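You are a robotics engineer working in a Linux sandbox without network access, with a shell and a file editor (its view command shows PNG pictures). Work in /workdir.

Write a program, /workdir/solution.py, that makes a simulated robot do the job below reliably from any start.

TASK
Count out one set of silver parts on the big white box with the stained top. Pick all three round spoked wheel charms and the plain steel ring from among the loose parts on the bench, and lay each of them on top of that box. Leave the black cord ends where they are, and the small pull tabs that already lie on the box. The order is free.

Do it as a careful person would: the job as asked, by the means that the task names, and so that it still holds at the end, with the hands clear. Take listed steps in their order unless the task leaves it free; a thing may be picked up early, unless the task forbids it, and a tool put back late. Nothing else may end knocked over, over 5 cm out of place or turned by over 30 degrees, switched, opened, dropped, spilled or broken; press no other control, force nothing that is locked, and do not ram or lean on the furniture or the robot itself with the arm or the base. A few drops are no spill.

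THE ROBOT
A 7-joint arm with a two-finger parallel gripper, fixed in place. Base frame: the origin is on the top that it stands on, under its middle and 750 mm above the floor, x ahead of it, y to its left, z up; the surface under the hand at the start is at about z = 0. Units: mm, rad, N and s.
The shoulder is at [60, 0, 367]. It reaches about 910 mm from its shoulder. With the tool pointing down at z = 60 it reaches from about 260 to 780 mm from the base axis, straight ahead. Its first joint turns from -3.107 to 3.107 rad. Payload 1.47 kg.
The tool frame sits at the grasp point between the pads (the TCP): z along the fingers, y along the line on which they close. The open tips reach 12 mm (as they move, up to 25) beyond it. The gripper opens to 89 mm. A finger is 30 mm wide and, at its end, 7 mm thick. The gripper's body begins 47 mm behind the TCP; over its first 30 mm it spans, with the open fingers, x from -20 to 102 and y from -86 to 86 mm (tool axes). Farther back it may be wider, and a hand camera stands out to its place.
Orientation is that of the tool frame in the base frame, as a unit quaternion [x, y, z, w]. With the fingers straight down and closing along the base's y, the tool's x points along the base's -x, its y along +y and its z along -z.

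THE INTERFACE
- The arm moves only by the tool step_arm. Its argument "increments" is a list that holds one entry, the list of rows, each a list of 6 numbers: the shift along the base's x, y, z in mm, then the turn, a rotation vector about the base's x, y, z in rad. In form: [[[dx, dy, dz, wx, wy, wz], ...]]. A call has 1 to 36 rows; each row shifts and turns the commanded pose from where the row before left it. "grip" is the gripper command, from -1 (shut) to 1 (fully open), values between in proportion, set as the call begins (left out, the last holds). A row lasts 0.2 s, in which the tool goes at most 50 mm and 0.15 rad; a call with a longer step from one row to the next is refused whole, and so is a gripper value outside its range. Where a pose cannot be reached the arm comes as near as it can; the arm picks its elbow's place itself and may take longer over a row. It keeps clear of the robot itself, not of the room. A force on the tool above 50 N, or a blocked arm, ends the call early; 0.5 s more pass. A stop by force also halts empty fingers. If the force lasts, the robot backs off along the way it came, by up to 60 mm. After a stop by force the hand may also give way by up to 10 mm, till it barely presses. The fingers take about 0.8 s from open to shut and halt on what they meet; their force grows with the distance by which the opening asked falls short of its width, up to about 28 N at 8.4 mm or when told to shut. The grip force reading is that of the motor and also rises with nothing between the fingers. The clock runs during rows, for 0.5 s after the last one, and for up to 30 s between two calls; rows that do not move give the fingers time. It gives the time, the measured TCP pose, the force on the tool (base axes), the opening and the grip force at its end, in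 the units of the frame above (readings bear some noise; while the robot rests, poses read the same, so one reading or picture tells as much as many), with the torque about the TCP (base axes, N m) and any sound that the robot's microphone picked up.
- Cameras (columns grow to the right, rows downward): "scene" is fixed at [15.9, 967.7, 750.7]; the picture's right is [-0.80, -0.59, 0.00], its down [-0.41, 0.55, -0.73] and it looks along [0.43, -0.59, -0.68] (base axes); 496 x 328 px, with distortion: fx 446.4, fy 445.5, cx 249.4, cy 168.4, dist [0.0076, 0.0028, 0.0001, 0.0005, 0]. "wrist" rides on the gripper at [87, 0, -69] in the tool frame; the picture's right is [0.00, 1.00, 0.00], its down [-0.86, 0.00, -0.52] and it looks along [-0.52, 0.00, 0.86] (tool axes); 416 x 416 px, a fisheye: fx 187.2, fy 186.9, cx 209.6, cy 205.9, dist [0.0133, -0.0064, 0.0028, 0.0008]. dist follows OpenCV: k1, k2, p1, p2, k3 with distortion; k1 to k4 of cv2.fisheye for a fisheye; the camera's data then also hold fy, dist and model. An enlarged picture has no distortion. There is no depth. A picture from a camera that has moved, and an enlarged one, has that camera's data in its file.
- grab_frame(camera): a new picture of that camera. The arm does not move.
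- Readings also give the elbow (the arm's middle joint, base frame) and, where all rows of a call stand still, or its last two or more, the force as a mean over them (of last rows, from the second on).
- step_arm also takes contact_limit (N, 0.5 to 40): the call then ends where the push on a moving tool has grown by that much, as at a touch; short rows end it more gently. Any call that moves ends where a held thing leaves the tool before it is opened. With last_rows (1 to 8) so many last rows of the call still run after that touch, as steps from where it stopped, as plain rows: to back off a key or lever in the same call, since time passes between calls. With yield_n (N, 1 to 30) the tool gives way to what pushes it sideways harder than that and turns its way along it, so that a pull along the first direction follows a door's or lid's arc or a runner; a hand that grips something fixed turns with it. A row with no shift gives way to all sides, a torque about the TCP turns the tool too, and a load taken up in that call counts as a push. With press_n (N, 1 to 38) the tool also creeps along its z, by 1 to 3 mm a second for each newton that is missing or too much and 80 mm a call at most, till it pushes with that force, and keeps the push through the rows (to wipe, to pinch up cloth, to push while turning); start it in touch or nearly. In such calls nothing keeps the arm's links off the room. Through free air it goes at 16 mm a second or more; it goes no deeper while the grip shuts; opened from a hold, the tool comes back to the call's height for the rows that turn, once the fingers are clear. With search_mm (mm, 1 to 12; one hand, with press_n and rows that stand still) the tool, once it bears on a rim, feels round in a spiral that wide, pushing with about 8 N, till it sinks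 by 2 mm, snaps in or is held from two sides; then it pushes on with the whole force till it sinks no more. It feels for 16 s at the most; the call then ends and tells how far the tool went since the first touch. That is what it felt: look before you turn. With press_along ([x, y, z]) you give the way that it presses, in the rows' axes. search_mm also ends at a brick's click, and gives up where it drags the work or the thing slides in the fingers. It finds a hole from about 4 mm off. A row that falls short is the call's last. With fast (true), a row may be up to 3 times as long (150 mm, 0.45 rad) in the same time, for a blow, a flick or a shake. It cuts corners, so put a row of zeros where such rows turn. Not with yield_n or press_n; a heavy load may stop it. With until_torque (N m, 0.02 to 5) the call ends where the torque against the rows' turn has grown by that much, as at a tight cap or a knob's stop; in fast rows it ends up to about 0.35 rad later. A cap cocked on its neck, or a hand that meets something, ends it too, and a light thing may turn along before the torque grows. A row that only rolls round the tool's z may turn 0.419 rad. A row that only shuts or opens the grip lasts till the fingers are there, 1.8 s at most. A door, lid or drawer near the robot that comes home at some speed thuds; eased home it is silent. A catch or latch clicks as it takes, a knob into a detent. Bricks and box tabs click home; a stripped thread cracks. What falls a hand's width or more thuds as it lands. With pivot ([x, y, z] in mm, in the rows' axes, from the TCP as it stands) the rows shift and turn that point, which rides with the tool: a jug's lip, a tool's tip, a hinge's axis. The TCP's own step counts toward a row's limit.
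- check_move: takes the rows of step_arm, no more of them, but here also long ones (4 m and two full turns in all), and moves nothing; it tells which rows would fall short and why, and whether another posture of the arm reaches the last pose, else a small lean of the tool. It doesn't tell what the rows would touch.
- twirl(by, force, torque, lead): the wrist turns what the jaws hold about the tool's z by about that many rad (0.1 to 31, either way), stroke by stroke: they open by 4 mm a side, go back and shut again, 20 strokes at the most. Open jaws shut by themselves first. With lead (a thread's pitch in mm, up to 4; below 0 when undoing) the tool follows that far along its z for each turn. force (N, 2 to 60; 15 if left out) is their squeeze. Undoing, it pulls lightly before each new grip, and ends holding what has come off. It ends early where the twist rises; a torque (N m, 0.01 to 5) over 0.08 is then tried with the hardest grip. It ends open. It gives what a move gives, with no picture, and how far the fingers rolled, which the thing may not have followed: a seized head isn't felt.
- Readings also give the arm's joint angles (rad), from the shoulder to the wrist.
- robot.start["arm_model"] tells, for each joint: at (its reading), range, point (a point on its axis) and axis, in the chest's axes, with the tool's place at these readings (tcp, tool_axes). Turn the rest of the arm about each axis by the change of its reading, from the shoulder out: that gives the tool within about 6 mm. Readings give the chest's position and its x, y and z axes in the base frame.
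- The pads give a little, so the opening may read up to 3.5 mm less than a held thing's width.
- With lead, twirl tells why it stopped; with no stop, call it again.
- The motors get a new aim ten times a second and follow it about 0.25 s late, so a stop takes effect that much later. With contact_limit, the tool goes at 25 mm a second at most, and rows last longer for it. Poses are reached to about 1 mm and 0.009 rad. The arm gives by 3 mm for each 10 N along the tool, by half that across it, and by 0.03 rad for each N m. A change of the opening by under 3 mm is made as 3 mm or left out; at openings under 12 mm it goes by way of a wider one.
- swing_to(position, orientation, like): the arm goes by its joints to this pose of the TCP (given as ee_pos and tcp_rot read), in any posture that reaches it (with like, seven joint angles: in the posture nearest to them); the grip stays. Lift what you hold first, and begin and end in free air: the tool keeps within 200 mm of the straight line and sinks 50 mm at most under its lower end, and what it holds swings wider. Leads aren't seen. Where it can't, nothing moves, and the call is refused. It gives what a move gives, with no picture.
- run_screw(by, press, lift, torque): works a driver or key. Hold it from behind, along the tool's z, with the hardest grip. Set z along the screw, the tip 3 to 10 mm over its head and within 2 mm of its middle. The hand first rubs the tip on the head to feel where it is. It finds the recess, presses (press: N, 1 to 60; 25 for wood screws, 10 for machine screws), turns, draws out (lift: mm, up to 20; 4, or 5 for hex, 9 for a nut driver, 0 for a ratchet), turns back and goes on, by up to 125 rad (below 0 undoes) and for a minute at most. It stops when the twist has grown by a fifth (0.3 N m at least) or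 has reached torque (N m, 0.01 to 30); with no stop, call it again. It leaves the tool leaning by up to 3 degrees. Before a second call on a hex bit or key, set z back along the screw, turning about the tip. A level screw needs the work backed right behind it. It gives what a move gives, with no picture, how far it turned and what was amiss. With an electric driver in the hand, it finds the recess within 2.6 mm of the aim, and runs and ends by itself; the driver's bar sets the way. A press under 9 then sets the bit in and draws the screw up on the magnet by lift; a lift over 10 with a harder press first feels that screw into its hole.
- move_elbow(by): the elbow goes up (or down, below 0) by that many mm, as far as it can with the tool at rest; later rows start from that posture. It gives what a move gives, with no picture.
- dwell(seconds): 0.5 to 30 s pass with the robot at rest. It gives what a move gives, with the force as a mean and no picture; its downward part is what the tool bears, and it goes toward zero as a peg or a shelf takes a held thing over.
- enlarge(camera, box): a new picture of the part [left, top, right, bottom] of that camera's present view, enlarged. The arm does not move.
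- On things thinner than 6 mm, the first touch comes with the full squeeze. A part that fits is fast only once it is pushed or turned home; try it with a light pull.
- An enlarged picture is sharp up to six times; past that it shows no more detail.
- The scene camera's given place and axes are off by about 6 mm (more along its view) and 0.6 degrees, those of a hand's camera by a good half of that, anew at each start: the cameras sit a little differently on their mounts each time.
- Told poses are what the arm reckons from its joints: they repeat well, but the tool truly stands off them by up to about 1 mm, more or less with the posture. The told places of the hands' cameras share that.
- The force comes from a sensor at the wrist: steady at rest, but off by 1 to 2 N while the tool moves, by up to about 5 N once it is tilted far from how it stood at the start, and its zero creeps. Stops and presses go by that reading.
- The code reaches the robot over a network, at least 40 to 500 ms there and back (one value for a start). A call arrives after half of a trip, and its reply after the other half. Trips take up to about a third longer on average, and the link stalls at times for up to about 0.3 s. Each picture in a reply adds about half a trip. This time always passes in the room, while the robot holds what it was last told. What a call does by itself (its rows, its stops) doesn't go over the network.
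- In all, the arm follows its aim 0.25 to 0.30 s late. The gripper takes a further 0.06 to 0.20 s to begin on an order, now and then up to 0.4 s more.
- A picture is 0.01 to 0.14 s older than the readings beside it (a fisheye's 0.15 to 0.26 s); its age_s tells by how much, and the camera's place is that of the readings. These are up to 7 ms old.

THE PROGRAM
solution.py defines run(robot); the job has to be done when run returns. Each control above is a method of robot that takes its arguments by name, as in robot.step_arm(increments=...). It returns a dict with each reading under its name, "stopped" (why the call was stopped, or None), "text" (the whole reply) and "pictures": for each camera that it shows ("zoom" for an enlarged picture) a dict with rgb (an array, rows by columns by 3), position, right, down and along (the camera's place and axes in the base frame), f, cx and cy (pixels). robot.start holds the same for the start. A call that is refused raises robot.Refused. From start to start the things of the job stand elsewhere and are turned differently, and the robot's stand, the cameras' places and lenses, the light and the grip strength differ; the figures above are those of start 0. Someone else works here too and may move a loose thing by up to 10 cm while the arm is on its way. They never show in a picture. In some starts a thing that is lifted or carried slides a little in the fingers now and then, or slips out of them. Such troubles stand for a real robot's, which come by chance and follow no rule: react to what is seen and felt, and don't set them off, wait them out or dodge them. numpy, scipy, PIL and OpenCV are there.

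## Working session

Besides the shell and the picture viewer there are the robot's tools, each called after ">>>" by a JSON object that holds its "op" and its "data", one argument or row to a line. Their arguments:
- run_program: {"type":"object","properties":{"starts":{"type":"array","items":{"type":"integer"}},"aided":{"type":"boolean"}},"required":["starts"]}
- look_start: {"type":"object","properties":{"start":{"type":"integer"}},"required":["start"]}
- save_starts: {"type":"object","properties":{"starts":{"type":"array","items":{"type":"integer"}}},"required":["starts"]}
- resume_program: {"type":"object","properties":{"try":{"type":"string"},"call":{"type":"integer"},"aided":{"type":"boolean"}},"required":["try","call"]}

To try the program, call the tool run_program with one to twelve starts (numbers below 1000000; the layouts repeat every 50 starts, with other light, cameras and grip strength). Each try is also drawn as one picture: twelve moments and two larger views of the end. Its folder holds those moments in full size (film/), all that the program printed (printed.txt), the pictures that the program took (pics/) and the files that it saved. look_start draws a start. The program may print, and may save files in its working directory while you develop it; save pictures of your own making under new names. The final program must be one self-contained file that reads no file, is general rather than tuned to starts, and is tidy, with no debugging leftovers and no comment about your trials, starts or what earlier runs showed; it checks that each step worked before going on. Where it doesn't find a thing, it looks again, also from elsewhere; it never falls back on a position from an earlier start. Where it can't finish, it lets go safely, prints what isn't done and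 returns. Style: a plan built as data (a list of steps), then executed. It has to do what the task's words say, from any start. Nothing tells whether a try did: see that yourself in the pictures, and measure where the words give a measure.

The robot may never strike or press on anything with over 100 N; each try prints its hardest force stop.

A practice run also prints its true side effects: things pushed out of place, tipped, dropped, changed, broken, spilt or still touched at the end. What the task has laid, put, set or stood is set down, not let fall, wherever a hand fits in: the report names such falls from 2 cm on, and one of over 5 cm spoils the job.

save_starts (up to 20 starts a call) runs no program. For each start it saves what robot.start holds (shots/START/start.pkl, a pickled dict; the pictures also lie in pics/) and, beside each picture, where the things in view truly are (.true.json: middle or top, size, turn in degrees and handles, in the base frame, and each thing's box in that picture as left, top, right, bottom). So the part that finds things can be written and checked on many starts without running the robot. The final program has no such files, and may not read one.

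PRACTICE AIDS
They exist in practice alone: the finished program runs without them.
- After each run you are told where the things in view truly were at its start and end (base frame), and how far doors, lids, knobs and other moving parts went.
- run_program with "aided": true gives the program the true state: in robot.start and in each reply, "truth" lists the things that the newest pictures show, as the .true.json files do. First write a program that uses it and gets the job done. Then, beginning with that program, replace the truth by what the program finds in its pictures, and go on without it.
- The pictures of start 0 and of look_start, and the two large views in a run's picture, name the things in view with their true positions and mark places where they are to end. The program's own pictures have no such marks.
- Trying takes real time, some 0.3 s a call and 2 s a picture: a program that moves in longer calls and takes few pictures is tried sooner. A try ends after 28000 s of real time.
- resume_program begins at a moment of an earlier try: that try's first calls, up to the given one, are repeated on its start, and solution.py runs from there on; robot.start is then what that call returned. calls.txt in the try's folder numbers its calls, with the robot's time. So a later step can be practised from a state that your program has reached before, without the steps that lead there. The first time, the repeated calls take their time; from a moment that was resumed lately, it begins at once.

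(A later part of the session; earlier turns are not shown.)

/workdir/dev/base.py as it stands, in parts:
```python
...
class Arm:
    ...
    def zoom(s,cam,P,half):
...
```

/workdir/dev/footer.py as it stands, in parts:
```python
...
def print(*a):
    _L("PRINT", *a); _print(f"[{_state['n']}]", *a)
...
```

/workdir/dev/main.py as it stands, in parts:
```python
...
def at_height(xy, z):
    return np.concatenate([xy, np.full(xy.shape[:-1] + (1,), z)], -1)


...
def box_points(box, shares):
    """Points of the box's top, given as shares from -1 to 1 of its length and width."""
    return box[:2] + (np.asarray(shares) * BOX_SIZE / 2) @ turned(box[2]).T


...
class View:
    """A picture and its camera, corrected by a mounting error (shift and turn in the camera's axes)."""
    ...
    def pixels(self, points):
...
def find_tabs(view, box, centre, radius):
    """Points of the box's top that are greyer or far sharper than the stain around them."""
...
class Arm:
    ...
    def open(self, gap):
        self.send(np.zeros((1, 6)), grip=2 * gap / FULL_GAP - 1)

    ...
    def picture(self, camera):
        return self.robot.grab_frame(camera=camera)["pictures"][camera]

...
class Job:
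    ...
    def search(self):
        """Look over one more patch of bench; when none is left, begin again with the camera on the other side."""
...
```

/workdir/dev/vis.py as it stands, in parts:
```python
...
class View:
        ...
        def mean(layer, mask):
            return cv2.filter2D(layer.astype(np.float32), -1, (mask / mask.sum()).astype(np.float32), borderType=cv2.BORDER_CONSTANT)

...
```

```bash
cd /workdir; cut -c1-230 runs/010_start1/log.txt
```

```text
[6 t=10.0] box [668.22 646.62   1.51] [-2.78 -5.38] [] tabs 421
[10 t=16.8] bench [452. 616.] 145 [('co', [380.0, 526.0], 1.0, '[-0.5  3.8]')]
[14 t=23.0] bench [440. 396.] 145 [('wh', [451.0, 316.0], 0.68, '[0.8 3.6]'), ('wh', [336.0, 296.0], 0.52, '[0.  3.2]'), ('co', [380.0, 525.0], 1.0, '[-109.5 -125.1]'), ('co', [539.0, 378.0], 1.0, '[-0.6 -6.6]'), ('co', [540.0, 32
[18 t=29.5] bench [268. 712.] 145 [('wh', [307.0, 629.0], 0.77, '[-0.5  4. ]'), ('wh', [451.0, 316.0], 0.68, '[0.8 3.6]'), ('wh', [336.0, 296.0], 0.52, '[0.  3.2]'), ('co', [380.0, 525.0], 1.0, '[0.5 4.9]'), ('co', [539.0, 378.0],
[22 t=36.1] bench [240. 484.] 145 [('co', [270.0, 396.0], 1.0, '[-0.1  3.9]'), ('st', [317.0, 539.0], 0.76, '[0.7 4.5]'), ('wh', [307.0, 629.0], 0.77, '[-0.5  4. ]'), ('wh', [451.0, 316.0], 0.68, '[0.8 3.6]'), ('wh', [336.0, 296.0
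[25 t=46.2] near [('wh', [0.4, 3.8], 0.86, '[ 0.3 -0.2]')]
[28 t=51.3] near [('wh', [-1.8, 1.3], 0.85, '[2.5 2.3]')]
[31 t=57.2] near [('wh', [1.6, -0.8], 0.8, '[-0.8  4.4]')]
[34 t=62.4] near [('wh', [2.8, 2.1], 0.78, '[-2.   1.5]')]
[34 t=62.4] mount [-0.56 -1.52 -0.63] [ 0.1  -0.03 -0.02] 0.17 4
[39 t=69.2] box [669.67 649.08   1.51] [-1.33 -2.92] [] tabs 438
[43 t=77.8] bench [317.26 539.48] 110 [('wh', [307.0, 630.0], 0.75, '[0.4 2.9]'), ('co', [379.0, 528.0], 1.0, '[0.7 1.8]'), ('st', [317.0, 542.0], 0.56, '[0.8 2. ]'), ('co', [270.0, 396.0], 1.0, '[-0.1  3.9]'), ('wh', [451.0, 316.
[43 t=77.8] lay [579.04 554.16  93.12   1.34   0.21]
[43 t=77.8] grasp steel ring [317.16 541.96   0.     1.34   0.  ]
[43 t=77.8] route [[317.2, 542.0, 16.0, 1.3, 0.0], [328.1, 608.1, 16.0, 1.3, 0.0], [469.0, 554.2, 19.1, 1.3, 0.2], [469.0, 554.2, 109.1, 1.3, 0.2], [579.0, 554.2, 109.1, 1.3, 0.2]]
[44 t=83.6] send 1 {'grip': -0.16760404949381336} -> [240.67 458.74 180.4    1.2    0.  ] gap 37.6 F [-0.2, 0.0, -0.1] None
[48 t=89.0] near [('st', [2.3, 2.4], 0.6, '[-1.5 -0.3]')]
[50 t=92.7] send 7 {'contact_limit': 3} -> [319.58 543.96   0.     1.34   0.  ] gap 37.6 F [-0.2, -0.3, 0.6] stopped in row 6: the force on the tool changed by as much as was asked; the commanded pose now lies on the row's line, a
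[51 t=94.1] send 3 {'press_n': 4} -> [319.63 544.16  -0.2    1.34  -0.  ] gap 37.6 F [-0.9, -4.0, 6.4] None
[52 t=96.8] send 5 {'press_n': 4, 'grip': -1} -> [319.11 544.87   0.6    1.34   0.  ] gap 22.4 F [-0.1, 0.3, 3.5] None
[54 t=103.4] send 8 {'contact_limit': 3} -> [579.33 554.43  93.3    1.34   0.2 ] gap 22.4 F [-0.2, 0.1, 0.8] stopped in row 8: the force on the tool changed by as much as was asked; the commanded pose now lies on the row's line, a
[55 t=105.6] send 1 {'grip': -0.25759280089988756} -> [579.03 553.55  92.81   1.34   0.21] gap 33.2 F [-0.3, 0.3, 0.6] None
[58 t=110.1] send 1 {'grip': 1.0} -> [575.13 535.83 180.9    1.34   0.2 ] gap 88.7 F [-0.5, 0.2, 0.1] None
[63 t=113.8] box [669.53 649.09   1.51] [-1.47 -2.91] [('st', [579.0, 553.0], 0.75, '[0.1 1.5]')] tabs 458
[67 t=123.4] bench [306.63 630.11] 110 [('wh', [307.0, 630.0], 0.65, '[0.2 2.6]'), ('co', [379.0, 528.0], 1.0, '[0.7 1.8]'), ('co', [270.0, 396.0], 1.0, '[-0.1  3.9]'), ('wh', [451.0, 316.0], 0.68, '[0.8 3.6]'), ('wh', [336.0, 296
[67 t=123.4] lay [588.24 628.69  96.81   0.87   0.47]
[67 t=123.4] grasp wheel charm [306.78 630.4    0.     0.87   0.  ]
[67 t=123.4] route [[306.8, 630.4, 16.0, 0.9, 0.0], [482.0, 657.2, 22.8, 0.9, 0.5], [482.0, 657.2, 112.8, 0.9, 0.5], [588.2, 628.7, 112.8, 0.9, 0.5]]
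[68 t=130.0] send 1 {'grip': 0.05736782902137216} -> [239.6  525.29 180.3    1.24   0.01] gap 47.1 F [-0.6, 0.1, -0.2] None
[72 t=135.1] near [('wh', [1.6, 0.9], 0.81, '[-1.4  1.7]')]
[74 t=139.1] send 7 {'contact_limit': 3} -> [308.32 631.56  -1.5    0.87  -0.  ] gap 47.1 F [-0.4, 0.1, 0.3] stopped in row 7: the force on the tool changed by as much as was asked; the commanded pose now lies on the row's line, a
[75 t=140.6] send 3 {'press_n': 4} -> [308.44 632.02  -1.5    0.87   0.  ] gap 47.1 F [-0.7, -0.6, 4.2] None
[76 t=143.0] send 5 {'press_n': 4, 'grip': -1} -> [308.71 632.9    0.2    0.87   0.01] gap 33.2 F [0.6, 1.5, 3.4] None
[78 t=148.6] send 7 {'contact_limit': 3} -> [589.41 627.87  96.59   0.87   0.47] gap 33.2 F [-0.7, 0.5, -0.2] stopped in row 7: the force on the tool changed by as much as was asked; the commanded pose now lies on the row's line, 
[79 t=150.1] send 1 {'grip': -0.032620922384701934} -> [589.36 628.19  96.92   0.87   0.47] gap 42.8 F [-0.6, 0.5, -0.1] None
[82 t=154.7] send 1 {'grip': 1.0} -> [560.82 595.16 179.92   0.87   0.47] gap 88.7 F [-0.5, 0.5, 0.2] None
[87 t=157.8] box [669.52 649.15   1.51] [-1.48 -2.85] [('wh', [589.0, 626.0], 0.85, '[0.3 2.2]'), ('st', [579.0, 553.0], 0.73, '[-0.3  1.4]')] tabs 463
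[91 t=166.7] bench [451.23 316.39] 110 [('wh', [451.0, 319.0], 0.36, '[0.7 1.2]'), ('co', [379.0, 528.0], 1.0, '[-109.3 -128.2]'), ('co', [270.0, 396.0], 1.0, '[-0.1  3.9]'), ('wh', [336.0, 296.0], 0.52, '[0.  3.2]'), ('co', [539.
[91 t=166.7] lay [645.91 585.37  96.81   0.78   0.47]
[91 t=166.7] grasp wheel charm None
[91 t=166.7] SLIDE (array([436.38, 320.28,   4.  ,   3.04,   0.  ]), array([-9.57, 23.1 ]))
[92 t=174.0] send 1 {'grip': -1.0} -> [341.43 258.02 179.9    0.74  -0.  ] gap 0.0 F [-0.6, 0.6, -0.1] None
[96 t=183.9] send 6 {'contact_limit': 3} -> [436.55 320.15   3.4    3.04   0.  ] gap 0.0 F [-0.7, 0.1, 0.7] stopped in row 6: the force on the tool changed by as much as was asked; the commanded pose now lies on the row's line, as
[97 t=186.3] send 8 {'press_n': 3, 'press_along': [0, 0, -1]} -> [426.8  342.55   3.2    3.04  -0.  ] gap 0.0 F [0.1, -0.9, 2.7] None
[100 t=191.0] send 1 {'grip': 1.0} -> [426.66 342.65 181.1    3.04   0.01] gap 88.7 F [-0.4, 0.3, -0.2] None
[104 t=197.2] bench [336.   295.83] 110 [('wh', [335.0, 297.0], 0.63, '[0.6 1.7]'), ('co', [379.0, 528.0], 1.0, '[0.7 1.8]'), ('co', [270.0, 396.0], 1.0, '[-0.1  3.9]'), ('co', [539.0, 378.0], 1.0, '[  75.4 -122.6]'), ('wh', [443.
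[104 t=197.2] lay [645.91 585.37  96.81   0.78   0.47]
[104 t=197.2] grasp wheel charm [335.45 297.29   0.     0.78   0.  ]
[104 t=197.2] route [[335.4, 297.3, 16.0, 0.8, 0.0], [480.9, 585.4, 22.8, 0.8, 0.5], [480.9, 585.4, 112.8, 0.8, 0.5], [645.9, 585.4, 112.8, 0.8, 0.5]]
[105 t=202.9] send 1 {'grip': 0.05736782902137216} -> [282.17 201.69 178.8    0.74   0.  ] gap 47.1 F [-0.4, 0.4, -0.3] None
[109 t=208.1] near [('wh', [1.0, 0.0], 0.79, '[-0.4  1.7]')]
[111 t=211.9] send 7 {'contact_limit': 3} -> [336.72 296.47  -1.     0.78  -0.  ] gap 47.1 F [-0.3, 0.2, 0.7] stopped in row 7: the force on the tool changed by as much as was asked; the commanded pose now lies on the row's line, 
[112 t=213.4] send 3 {'press_n': 4} -> [336.58 296.54  -1.2    0.78   0.  ] gap 47.7 F [-1.6, -0.5, 4.9] None
[113 t=215.9] send 5 {'press_n': 4, 'grip': -1} -> [337.2  296.6    0.4    0.78   0.  ] gap 32.5 F [0.3, -0.4, 4.7] None
[115 t=222.2] send 8 {'contact_limit': 3} -> [645.54 585.02  97.8    0.79   0.47] gap 32.5 F [-0.6, 0.4, 0.8] stopped in row 7: the force on the tool changed by as much as was asked; the commanded pose now lies on the row's line, 
[116 t=223.7] send 1 {'grip': -0.032620922384701934} -> [645.44 585.02  97.6    0.79   0.47] gap 43.1 F [-0.5, 0.4, 0.0] None
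[119 t=228.4] send 1 {'grip': 1.0} -> [615.67 555.39 180.26   0.79   0.47] gap 88.3 F [-0.8, 0.4, 0.3] None
[124 t=231.5] box [669.45 649.24   1.52] [-1.55 -2.76] [('wh', [589.0, 626.0], 0.85, '[0.4 2.2]'), ('wh', [645.0, 584.0], 0.84, '[0.9 1.3]'), ('st', [579.0, 552.0], 0.76, '[0.  1.6]')] tabs 452
[128 t=240.5] bench [443.17 338.39] 110 [('wh', [446.0, 335.0], 0.73, '[0.4 2.1]'), ('co', [379.0, 528.0], 1.0, '[-109.3 -128.2]'), ('co', [270.0, 396.0], 1.0, '[-0.1  3.9]'), ('co', [539.0, 378.0], 1.0, '[ 50.4 -62.6]')]
[128 t=240.5] lay [628.67 636.48  98.82   0.84   0.63]
[128 t=240.5] grasp wheel charm None
[128 t=240.5] SLIDE (array([430.86, 332.03,   4.  ,   3.33,   0.  ]), array([-17.68,  17.68]))
[129 t=247.2] send 1 {'grip': -1.0} -> [336.7  276.83 179.6    0.78   0.01] gap 0.0 F [-0.4, 0.5, 0.1] None
[133 t=257.2] send 6 {'contact_limit': 3} -> [431.55 332.26   3.5    3.34  -0.  ] gap 0.0 F [-0.4, 0.0, 0.9] stopped in row 6: the force on the tool changed by as much as was asked; the commanded pose now lies on the row's line, a
[134 t=259.7] send 8 {'press_n': 3, 'press_along': [0, 0, -1]} -> [413.5  350.01   3.3    3.34  -0.  ] gap 0.0 F [-0.1, -0.5, 3.1] None
[137 t=264.2] send 1 {'grip': 1.0} -> [412.13 349.21 179.6    3.33  -0.01] gap 88.7 F [-0.7, 0.3, -0.2] None
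[141 t=270.4] bench [430.56 349.91] 110 [('wh', [432.0, 351.0], 0.75, '[0.5 1.8]'), ('co', [379.0, 528.0], 1.0, '[0.7 1.8]'), ('co', [270.0, 396.0], 1.0, '[-0.1  3.9]'), ('co', [539.0, 378.0], 1.0, '[48.4  2.4]')]
[141 t=270.4] lay [628.67 636.48  98.82   0.84   0.63]
[141 t=270.4] grasp wheel charm [432.5  351.19   0.     2.41   0.  ]
[141 t=270.4] route [[432.5, 351.2, 16.0, 2.4, 0.0], [350.6, 373.8, 16.0, 2.4, 0.0], [493.7, 636.5, 24.8, 0.8, 0.6], [493.7, 636.5, 114.8, 0.8, 0.6], [628.7, 636.5, 114.8, 0.8, 0.6]]
[142 t=276.1] send 1 {'grip': 0.05736782902137216} -> [326.11 286.2  178.9    0.83   0.01] gap 47.1 F [-0.6, 0.2, 0.0] None
[146 t=283.6] near [('wh', [-0.0, 0.3], 0.7, '[0.5 1.5]')]
[148 t=287.4] send 7 {'contact_limit': 3} -> [432.9  351.2   -1.2    2.42   0.  ] gap 47.1 F [-0.4, -0.1, 1.2] stopped in row 7: the force on the tool changed by as much as was asked; the commanded pose now lies on the row's line,
[149 t=288.9] send 3 {'press_n': 4} -> [433.1  351.5   -1.3    2.42   0.  ] gap 47.7 F [-1.4, -1.0, 4.7] None
[150 t=291.4] send 5 {'press_n': 4, 'grip': -1} -> [433.38 352.06   0.4    2.42  -0.  ] gap 32.5 F [-0.8, 0.2, 4.1] None
[152 t=299.2] send 8 {'contact_limit': 3} -> [629.35 634.79  98.94   0.84   0.63] gap 32.5 F [-0.3, 0.8, 0.9] stopped in row 7: the force on the tool changed by as much as was asked; the commanded pose now lies on the row's line, 
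[153 t=300.6] send 1 {'grip': -0.032620922384701934} -> [629.35 634.79  98.84   0.84   0.63] gap 43.1 F [-0.5, 0.7, 0.0] None
[156 t=305.4] send 1 {'grip': 1.0} -> [588.84 590.35 180.02   0.84   0.63] gap 88.7 F [-0.5, 0.3, 0.1] None
[161 t=308.4] box [669.53 648.78   1.51] [-1.47 -3.22] [('wh', [589.0, 625.0], 0.84, '[0.1 2.7]'), ('wh', [645.0, 583.0], 0.84, '[0.6 1.7]'), ('wh', [631.0, 635.0], 0.81, '[0.1 2.2]'), ('st', [579.0, 552.0], 0.72, '[-0.2  1.8]')] 
[162 t=316.1] PRINT steel ring: 1 of 1 on the box
[162 t=316.1] PRINT wheel charm: 3 of 3 on the box
```

View /workdir/runs/010_start1/film.png

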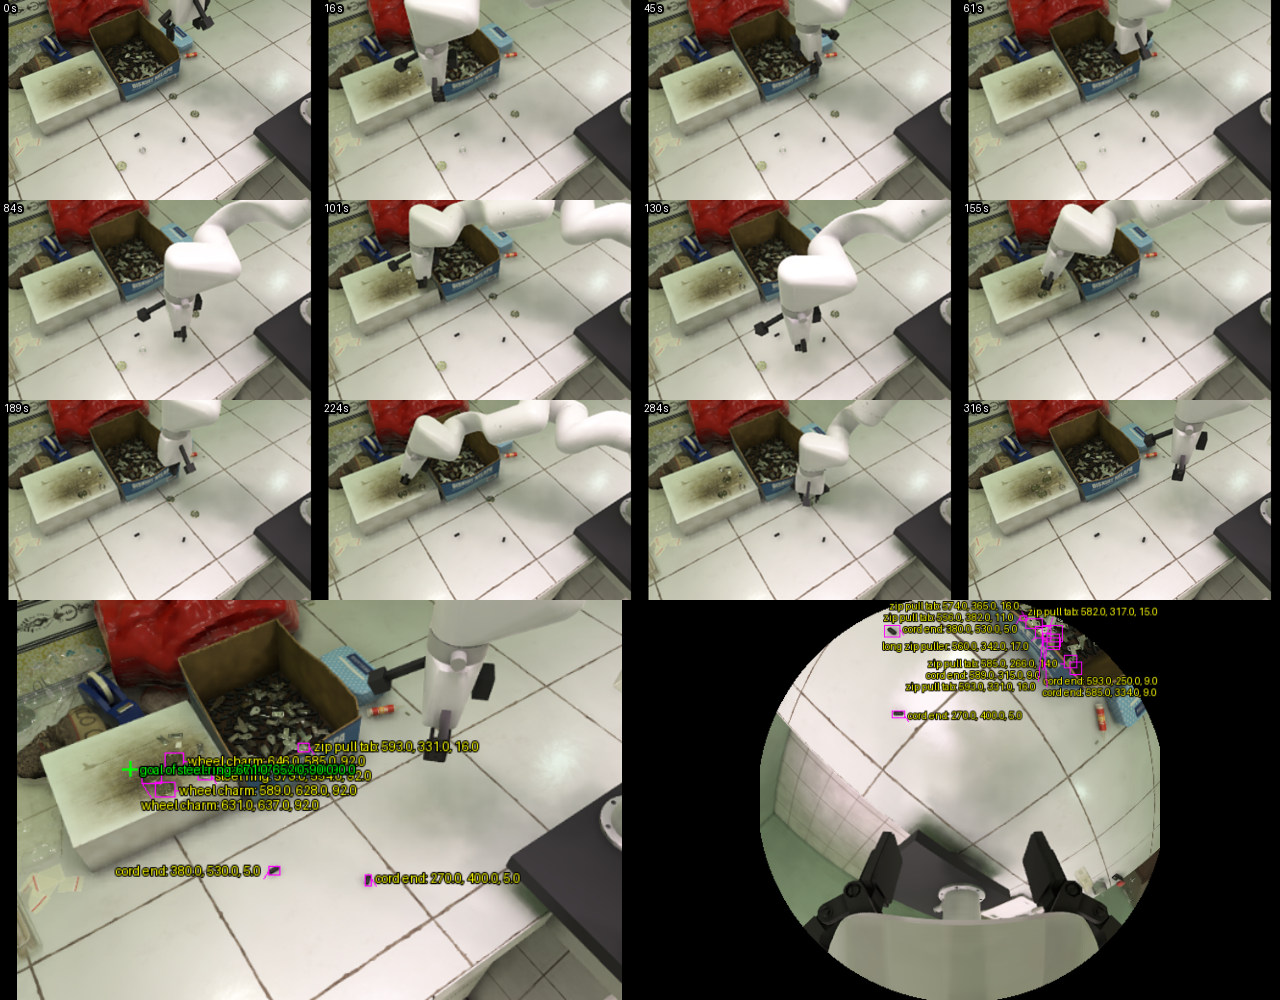

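```bash
cd /workdir/dev; ls ../runs/010_start1/pics | grep png | tr '\n' ' '; cat > t11.py <<'E'
from main import *; from ds import *
import sys
ims=[]
for run,n,box in (('010_start1',36,[669.5,649.1,1.51]),('010_start2',None,None)):
    L=[l for l in open(f'../runs/{run}/log.txt') if '] box [' in l][1]
    n=int(L[1:].split()[0]); box=np.array([float(x) for x in L.split('box [')[1].split(']')[0].split()])
    corners = np.array(list(product((-1, 1), repeat=2)))
    halves = [box_points(box, corners * [0.6, 1.05] + [end, 0]) for end in (-0.5, 0.5)]
    fs=sorted(glob.glob(f'../runs/{run}/pics/*zoom.png')); fs=[f for f in fs if int(f.split('/')[-1][:3])<=n][-3:]
    print(fs)
    for f,h in zip(fs,[None]+halves):
        v=View(pic(f),mask_hand=True); im=v.picture['rgb'][...,::-1].copy()
        if h is not None:
            t=find_tabs(v,box,h.mean(0),145); im2=im.copy()
            for u in v.pixels(at_height(t,91)): cv2.circle(im,tuple(int(x) for x in u),1,(0,255,255))
        ims.append(cv2.copyMakeBorder(im,0,416-im.shape[0],0,416-im.shape[1],0))
ex=[cv2.imread(f'../runs/010_start1/pics/{k:03d}_zoom.png') for k in (91,48)]
ex=[cv2.copyMakeBorder(im,0,416-im.shape[0],0,416-im.shape[1],0) for im in ex]
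cv2.imwrite('m1.png',np.vstack([np.hstack(ims[:3]+ex[:1]),np.hstack(ims[3:]+ex[1:])]))
E
python3 t11.py
```

```text
000_scene.png 000_wrist.png 001_scene.png 005_zoom.png 006_zoom.png 007_zoom.png 011_wrist.png 012_zoom.png 016_wrist.png 017_zoom.png 021_wrist.png 022_zoom.png 026_wrist.png 027_zoom.png 031_zoom.png 035_zoom.png 039_zoom.png 043_zoom.png 047_zoom.png 048_zoom.png 049_zoom.png 053_wrist.png 054_zoom.png 061_zoom.png 078_zoom.png 079_zoom.png 080_zoom.png 084_wrist.png 085_zoom.png 091_zoom.png 107_zoom.png 108_zoom.png 109_zoom.png 113_wrist.png 114_zoom.png 128_wrist.png 129_zoom.png 135_zoom.png 150_zoom.png 151_zoom.png 152_zoom.png 156_wrist.png 157_zoom.png 171_wrist.png 172_zoom.png 178_zoom.png 192_zoom.png 193_zoom.png 194_zoom.png ['../runs/010_start1/pics/031_zoom.png', '../runs/010_start1/pics/035_zoom.png', '../runs/010_start1/pics/039_zoom.png']
['../runs/010_start2/pics/032_zoom.png', '../runs/010_start2/pics/036_zoom.png', '../runs/010_start2/pics/040_zoom.png']
```

View /workdir/dev/m1.png

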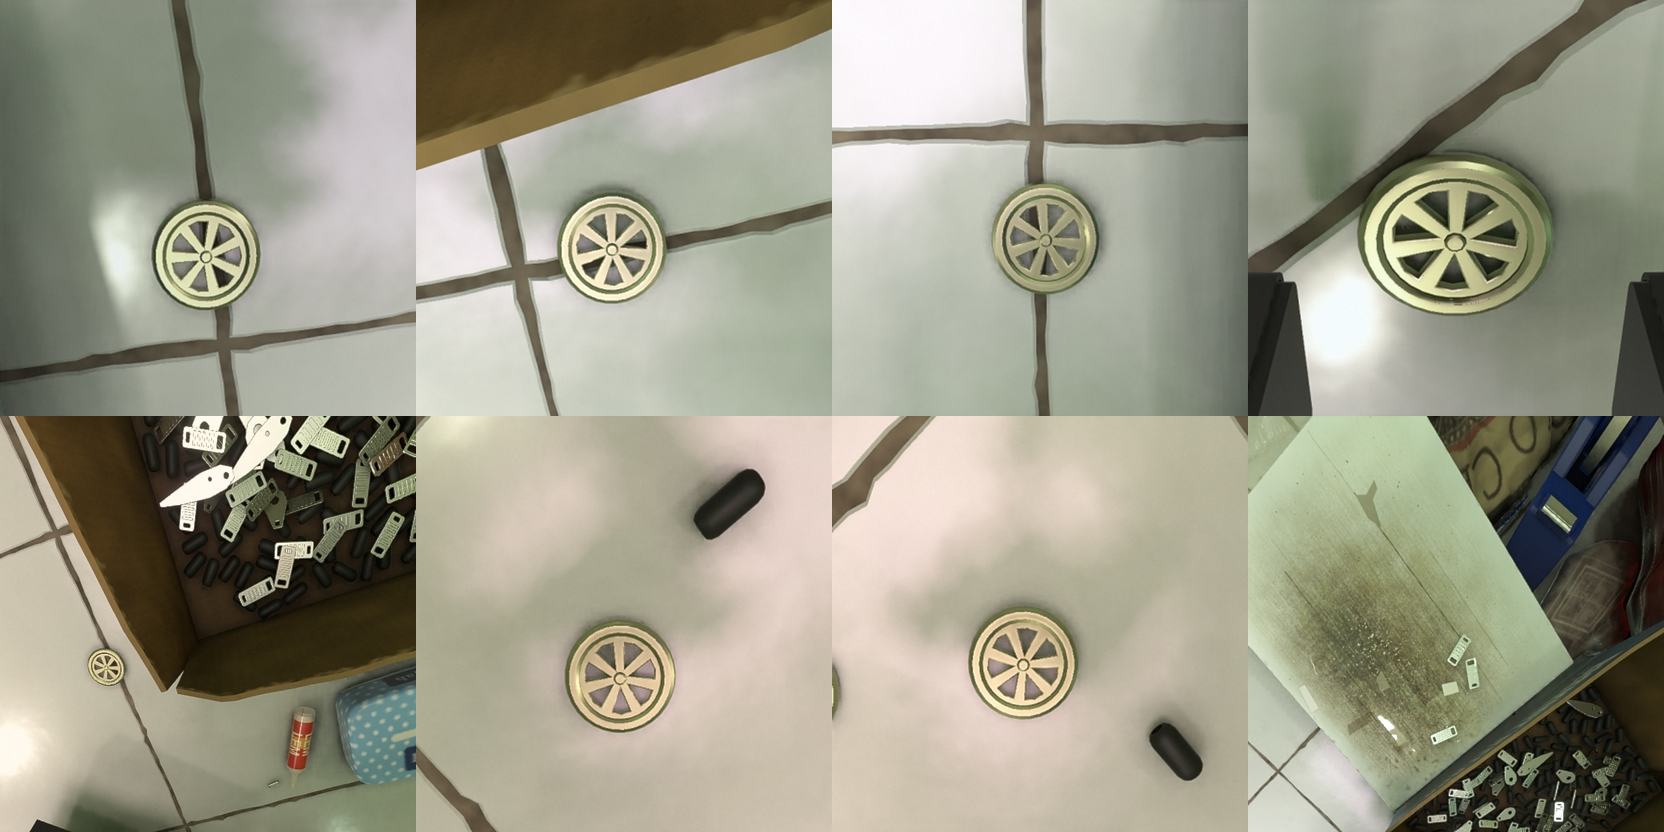

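```bash
cd /workdir/dev; ls ../runs/010_start2/pics | grep png | tr '\n' ' '; cat > t11.py <<'E'
from main import *; from ds import *
import sys
ims=[]
for run,n in (('010_start1',49),('010_start2',50)):
    L=[l for l in open(f'../runs/{run}/log.txt') if '] box [' in l][1]
    box=np.array([float(x) for x in L.split('box [')[1].split(']')[0].split()])
    corners = np.array(list(product((-1, 1), repeat=2)))
    halves = [box_points(box, corners * [0.6, 1.05] + [end, 0]) for end in (-0.5, 0.5)]
    fs=sorted(glob.glob(f'../runs/{run}/pics/*zoom.png')); fs=[f for f in fs if int(f.split('/')[-1][:3])<=n][-3:]
    print(fs)
    for f,h in zip(fs,[None]+halves):
        v=View(pic(f),mask_hand=True); im=v.picture['rgb'][...,::-1].copy()
        if h is not None:
            t=find_tabs(v,box,h.mean(0),145); im2=im.copy()
            for u in v.pixels(at_height(t,91)): cv2.circle(im,tuple(int(x) for x in u),1,(0,0,255))
        ims.append(cv2.copyMakeBorder(im,0,416-im.shape[0],0,416-im.shape[1],0))
ex=[cv2.imread(f'../runs/010_start1/pics/{k:03d}_zoom.png') for k in (114,61)]
ex=[cv2.copyMakeBorder(im,0,416-im.shape[0],0,416-im.shape[1],0) for im in ex]
cv2.imwrite('m1.png',np.vstack([np.hstack(ims[:3]+ex[:1]),np.hstack(ims[3:]+ex[1:])]))
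E
python3 t11.py
```

```text
000_scene.png 000_wrist.png 001_scene.png 005_zoom.png 006_zoom.png 007_zoom.png 011_wrist.png 012_zoom.png 016_wrist.png 017_zoom.png 020_wrist.png 022_zoom.png 026_wrist.png 027_zoom.png 031_wrist.png 032_zoom.png 036_zoom.png 040_zoom.png 044_zoom.png 047_zoom.png 051_zoom.png 052_zoom.png 053_zoom.png 057_wrist.png 058_zoom.png 074_wrist.png 075_zoom.png 081_zoom.png 097_zoom.png 098_zoom.png 099_zoom.png 103_wrist.png 104_zoom.png 110_zoom.png 125_zoom.png 126_zoom.png 127_zoom.png 131_wrist.png 132_zoom.png 138_zoom.png 153_zoom.png 154_zoom.png 155_zoom.png 158_wrist.png 159_zoom.png 163_wrist.png 164_zoom.png 169_zoom.png 184_zoom.png 185_zoom.png 186_zoom.png ['../runs/010_start1/pics/047_zoom.png', '../runs/010_start1/pics/048_zoom.png', '../runs/010_start1/pics/049_zoom.png']
['../runs/010_start2/pics/040_zoom.png', '../runs/010_start2/pics/044_zoom.png', '../runs/010_start2/pics/047_zoom.png']
```

View /workdir/dev/m1.png

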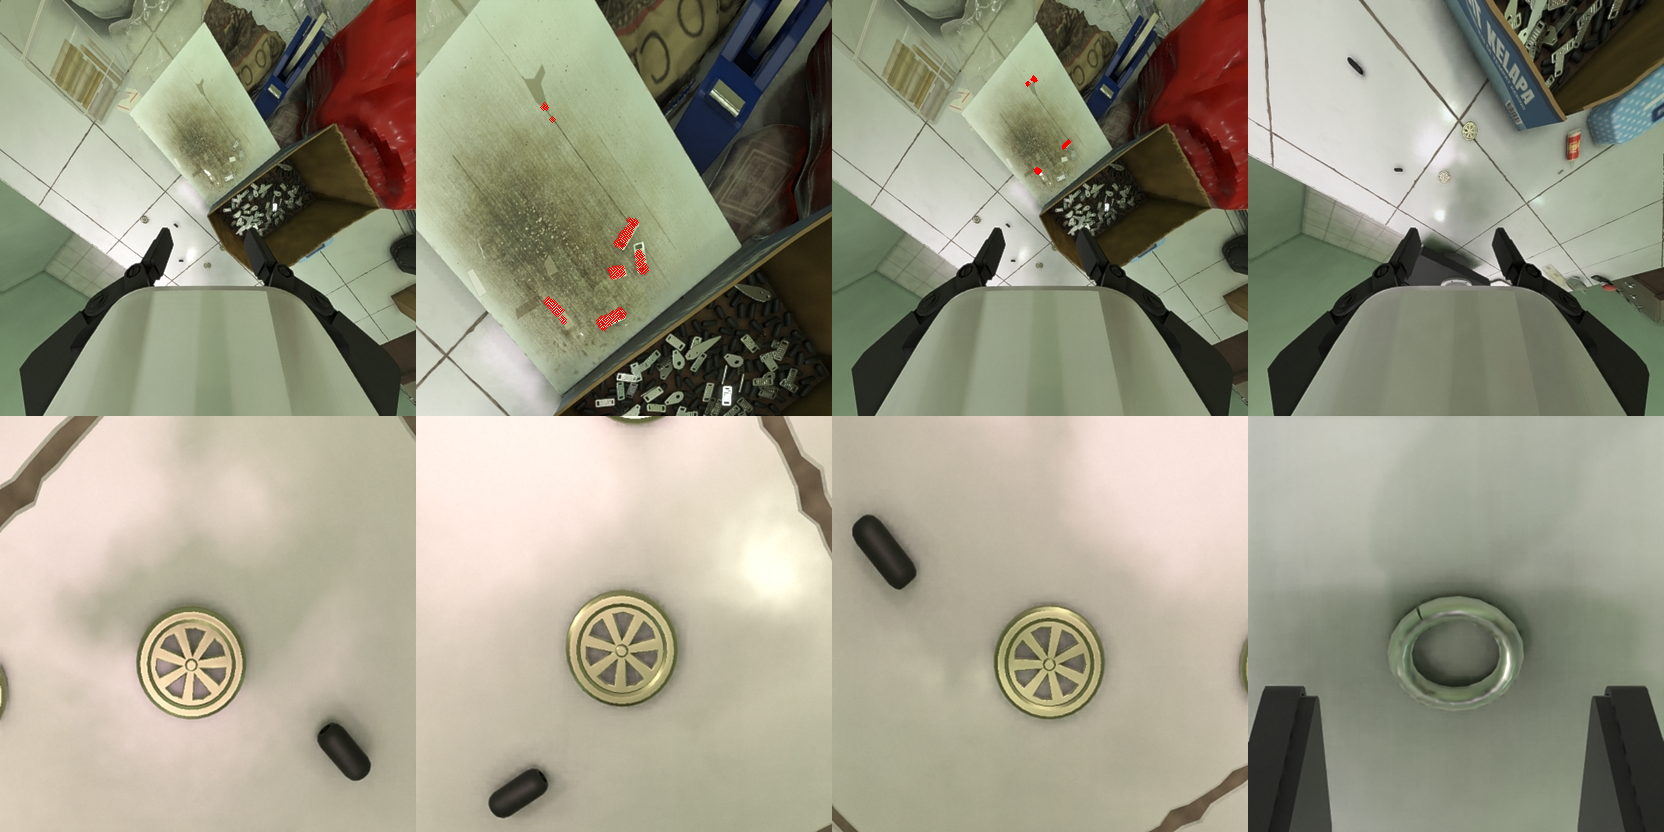

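```bash
cd /workdir/dev; grep -n enlarge ../runs/010_start1/calls.txt | head -12 | cut -c1-160; cat > t12.py <<'E'
from main import *; from ds import *
run='../runs/010_start1'
w=pic(run+'/pics/000_wrist.png')
boxes=[eval(re.search(r'\[[\d, ]+\]',l).group()) for l in open(run+'/calls.txt') if 'enlarge' in l]
fs=sorted(glob.glob(run+'/pics/*zoom.png'))
K=np.array([[w['f'],0,w['cx']],[0,w['fy'],w['cy']],[0,0,1]])
np.set_printoptions(precision=2,suppress=True,linewidth=170)
for b,f in list(zip(boxes,fs))[:16]:
    z=pic(f); H,W=z['rgb'].shape[:2]
    win=np.array([-z['cx'],-z['cy'],W-z['cx'],H-z['cy']])/z['f']
    c=np.array([[b[0],b[1]],[b[2],b[1]],[b[0],b[3]],[b[2],b[3]]],float)
    u=cv2.fisheye.undistortPoints(c[None],K,w['dist'])[0]
    print(b,(H,W),win,np.r_[u.min(0),u.max(0)])
E
python3 t12.py
```

```text
4:4 10.3 s enlarge
5:5 11.0 s enlarge
6:6 11.5 s enlarge
10:10 18.0 s enlarge
14:14 24.4 s enlarge
18:18 31.0 s enlarge
22:22 38.1 s enlarge
25:25 46.5 s enlarge
28:28 51.6 s enlarge
31:31 57.5 s enlarge
34:34 62.7 s enlarge
37:37 69.5 s enlargeTraceback (most recent call last):
  File "/workdir/dev/t12.py", line 4, in <module>
    boxes=[eval(re.search(r'\[[\d, ]+\]',l).group()) for l in open(run+'/calls.txt') if 'enlarge' in l]
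                ^^^^^^^^^^^^^^^^^^^^^^^^^^^^^^^^^
AttributeError: 'NoneType' object has no attribute 'group'
```

```bash
cd /workdir; cat > solution.py <<'E'
import numpy as np, cv2
def run(robot):
    w=robot.start['pictures']['wrist']
    K=np.array([[w['f'],0,w['cx']],[0,w['fy'],w['cy']],[0,0,1]])
    np.set_printoptions(precision=2,suppress=True,linewidth=170)
    for b in ([150,100,270,220],[150,40,270,160],[100,100,320,200],[180,30,240,200],[60,60,160,160],[110,20,310,220]):
        z=robot.enlarge(camera='wrist',box=b)['pictures']['zoom']; H,W=z['rgb'].shape[:2]
        win=np.array([-z['cx'],-z['cy'],W-z['cx'],H-z['cy']])/z['f']
        c=np.array([[b[0],b[1]],[b[2],b[1]],[b[0],b[3]],[b[2],b[3]]],float)
        u=cv2.fisheye.undistortPoints(c[None],K,np.array(w['dist']))[0]
        print(b,(H,W),win,np.r_[u.min(0),u.max(0)],np.dot(z['along'],w['along']).round(3))
E
```

```text
(no output)
```

>>> {"op": "run_program", "data": {
  "starts": [1],
  "aided": true
}}

```text
start 1: the program ran to its end; ended at 3 s after 6 calls; force stops 0; side effects: none; picture: runs/011_start1/film.png
truly, at the start (base frame, mm): wheel charm middle [336.0, 299.0, 2.0], turned -132.0 degrees; white counting box top top [671.0, 652.0, 90.0], turned -93.0 degrees; wheel charm middle [307.0, 633.0, 2.0], turned 21.0 degrees; wheel charm middle [452.0, 320.0, 2.0], turned -85.0 degrees; steel ring middle [318.0, 544.0, 2.0], turned 110.0 degrees; zip pull tab middle [593.0, 331.0, 16.0], turned 10.0 degrees; zip pull tab middle [609.0, 276.0, 16.0], turned -115.0 degrees; long zip puller middle [604.0, 348.0, 18.0], turned 25.0 degrees; teardrop zip puller middle [611.0, 314.0, 12.0], turned 80.0 degrees; zip pull tab middle [618.0, 285.0, 15.0], turned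 164.0 degrees; long zip puller middle [608.0, 363.0, 14.0], turned -62.0 degrees; cord end middle [614.0, 255.0, 9.0], turned 20.0 degrees; zip pull tab middle [628.0, 334.0, 15.0], turned -33.0 degrees; zip pull tab middle [630.0, 312.0, 10.0], turned -1.0 degrees; open parts carton middle [677.0, 367.0, 72.0], turned -90.0 degrees; zip pull tab middle [624.0, 382.0, 14.0], turned -48.0 degrees
truly, at the end (base frame, mm): wheel charm middle [336.0, 299.0, 2.0], turned -132.0 degrees; white counting box top top [671.0, 652.0, 90.0], turned -93.0 degrees; wheel charm middle [307.0, 633.0, 2.0], turned 21.0 degrees; wheel charm middle [452.0, 320.0, 2.0], turned -85.0 degrees; steel ring middle [318.0, 544.0, 2.0], turned 110.0 degrees; long zip puller middle [560.0, 342.0, 17.0], turned 2.0 degrees; zip pull tab middle [582.0, 317.0, 15.0], turned -137.0 degrees; zip pull tab middle [574.0, 365.0, 16.0], turned -25.0 degrees; zip pull tab middle [585.0, 266.0, 14.0], turned 9.0 degrees; zip pull tab middle [556.0, 382.0, 11.0], turned -162.0 degrees; zip pull tab middle [593.0, 331.0, 16.0], turned 10.0 degrees; cord end middle [579.0, 280.0, 9.0], turned 44.0 degrees; teardrop zip puller middle [581.0, 374.0, 14.0], turned -148.0 degrees; cord end middle [589.0, 315.0, 9.0], turned -49.0 degrees; cord end middle [585.0, 334.0, 9.0], turned 36.0 degrees; zip pull tab middle [583.0, 360.0, 10.0], turned 29.0 degrees
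[150, 100, 270, 220] (416, 416) [-0.37 -0.66  0.38  0.08] [-0.37 -0.66  0.38  0.08] 1.0
[150, 40, 270, 160] (416, 416) [-0.51 -1.28  0.52 -0.25] [-0.46 -1.28  0.46 -0.26] 1.0
[100, 100, 320, 200] (416, 416) [-0.75 -1.14  0.76  0.38] [-0.75 -0.73  0.76 -0.04] 1.0
[180, 30, 240, 200] (416, 416) [-0.66 -1.37  0.67 -0.03] [-0.23 -1.37  0.24 -0.03] 1.0
[60, 60, 160, 160] (416, 416) [-1.41 -1.39 -0.28 -0.25] [-1.41 -1.38 -0.28 -0.26] 1.0
[110, 20, 310, 220] (416, 416) [-0.96 -1.82  0.97  0.11] [-0.96 -1.79  0.97  0.08] 1.0
```

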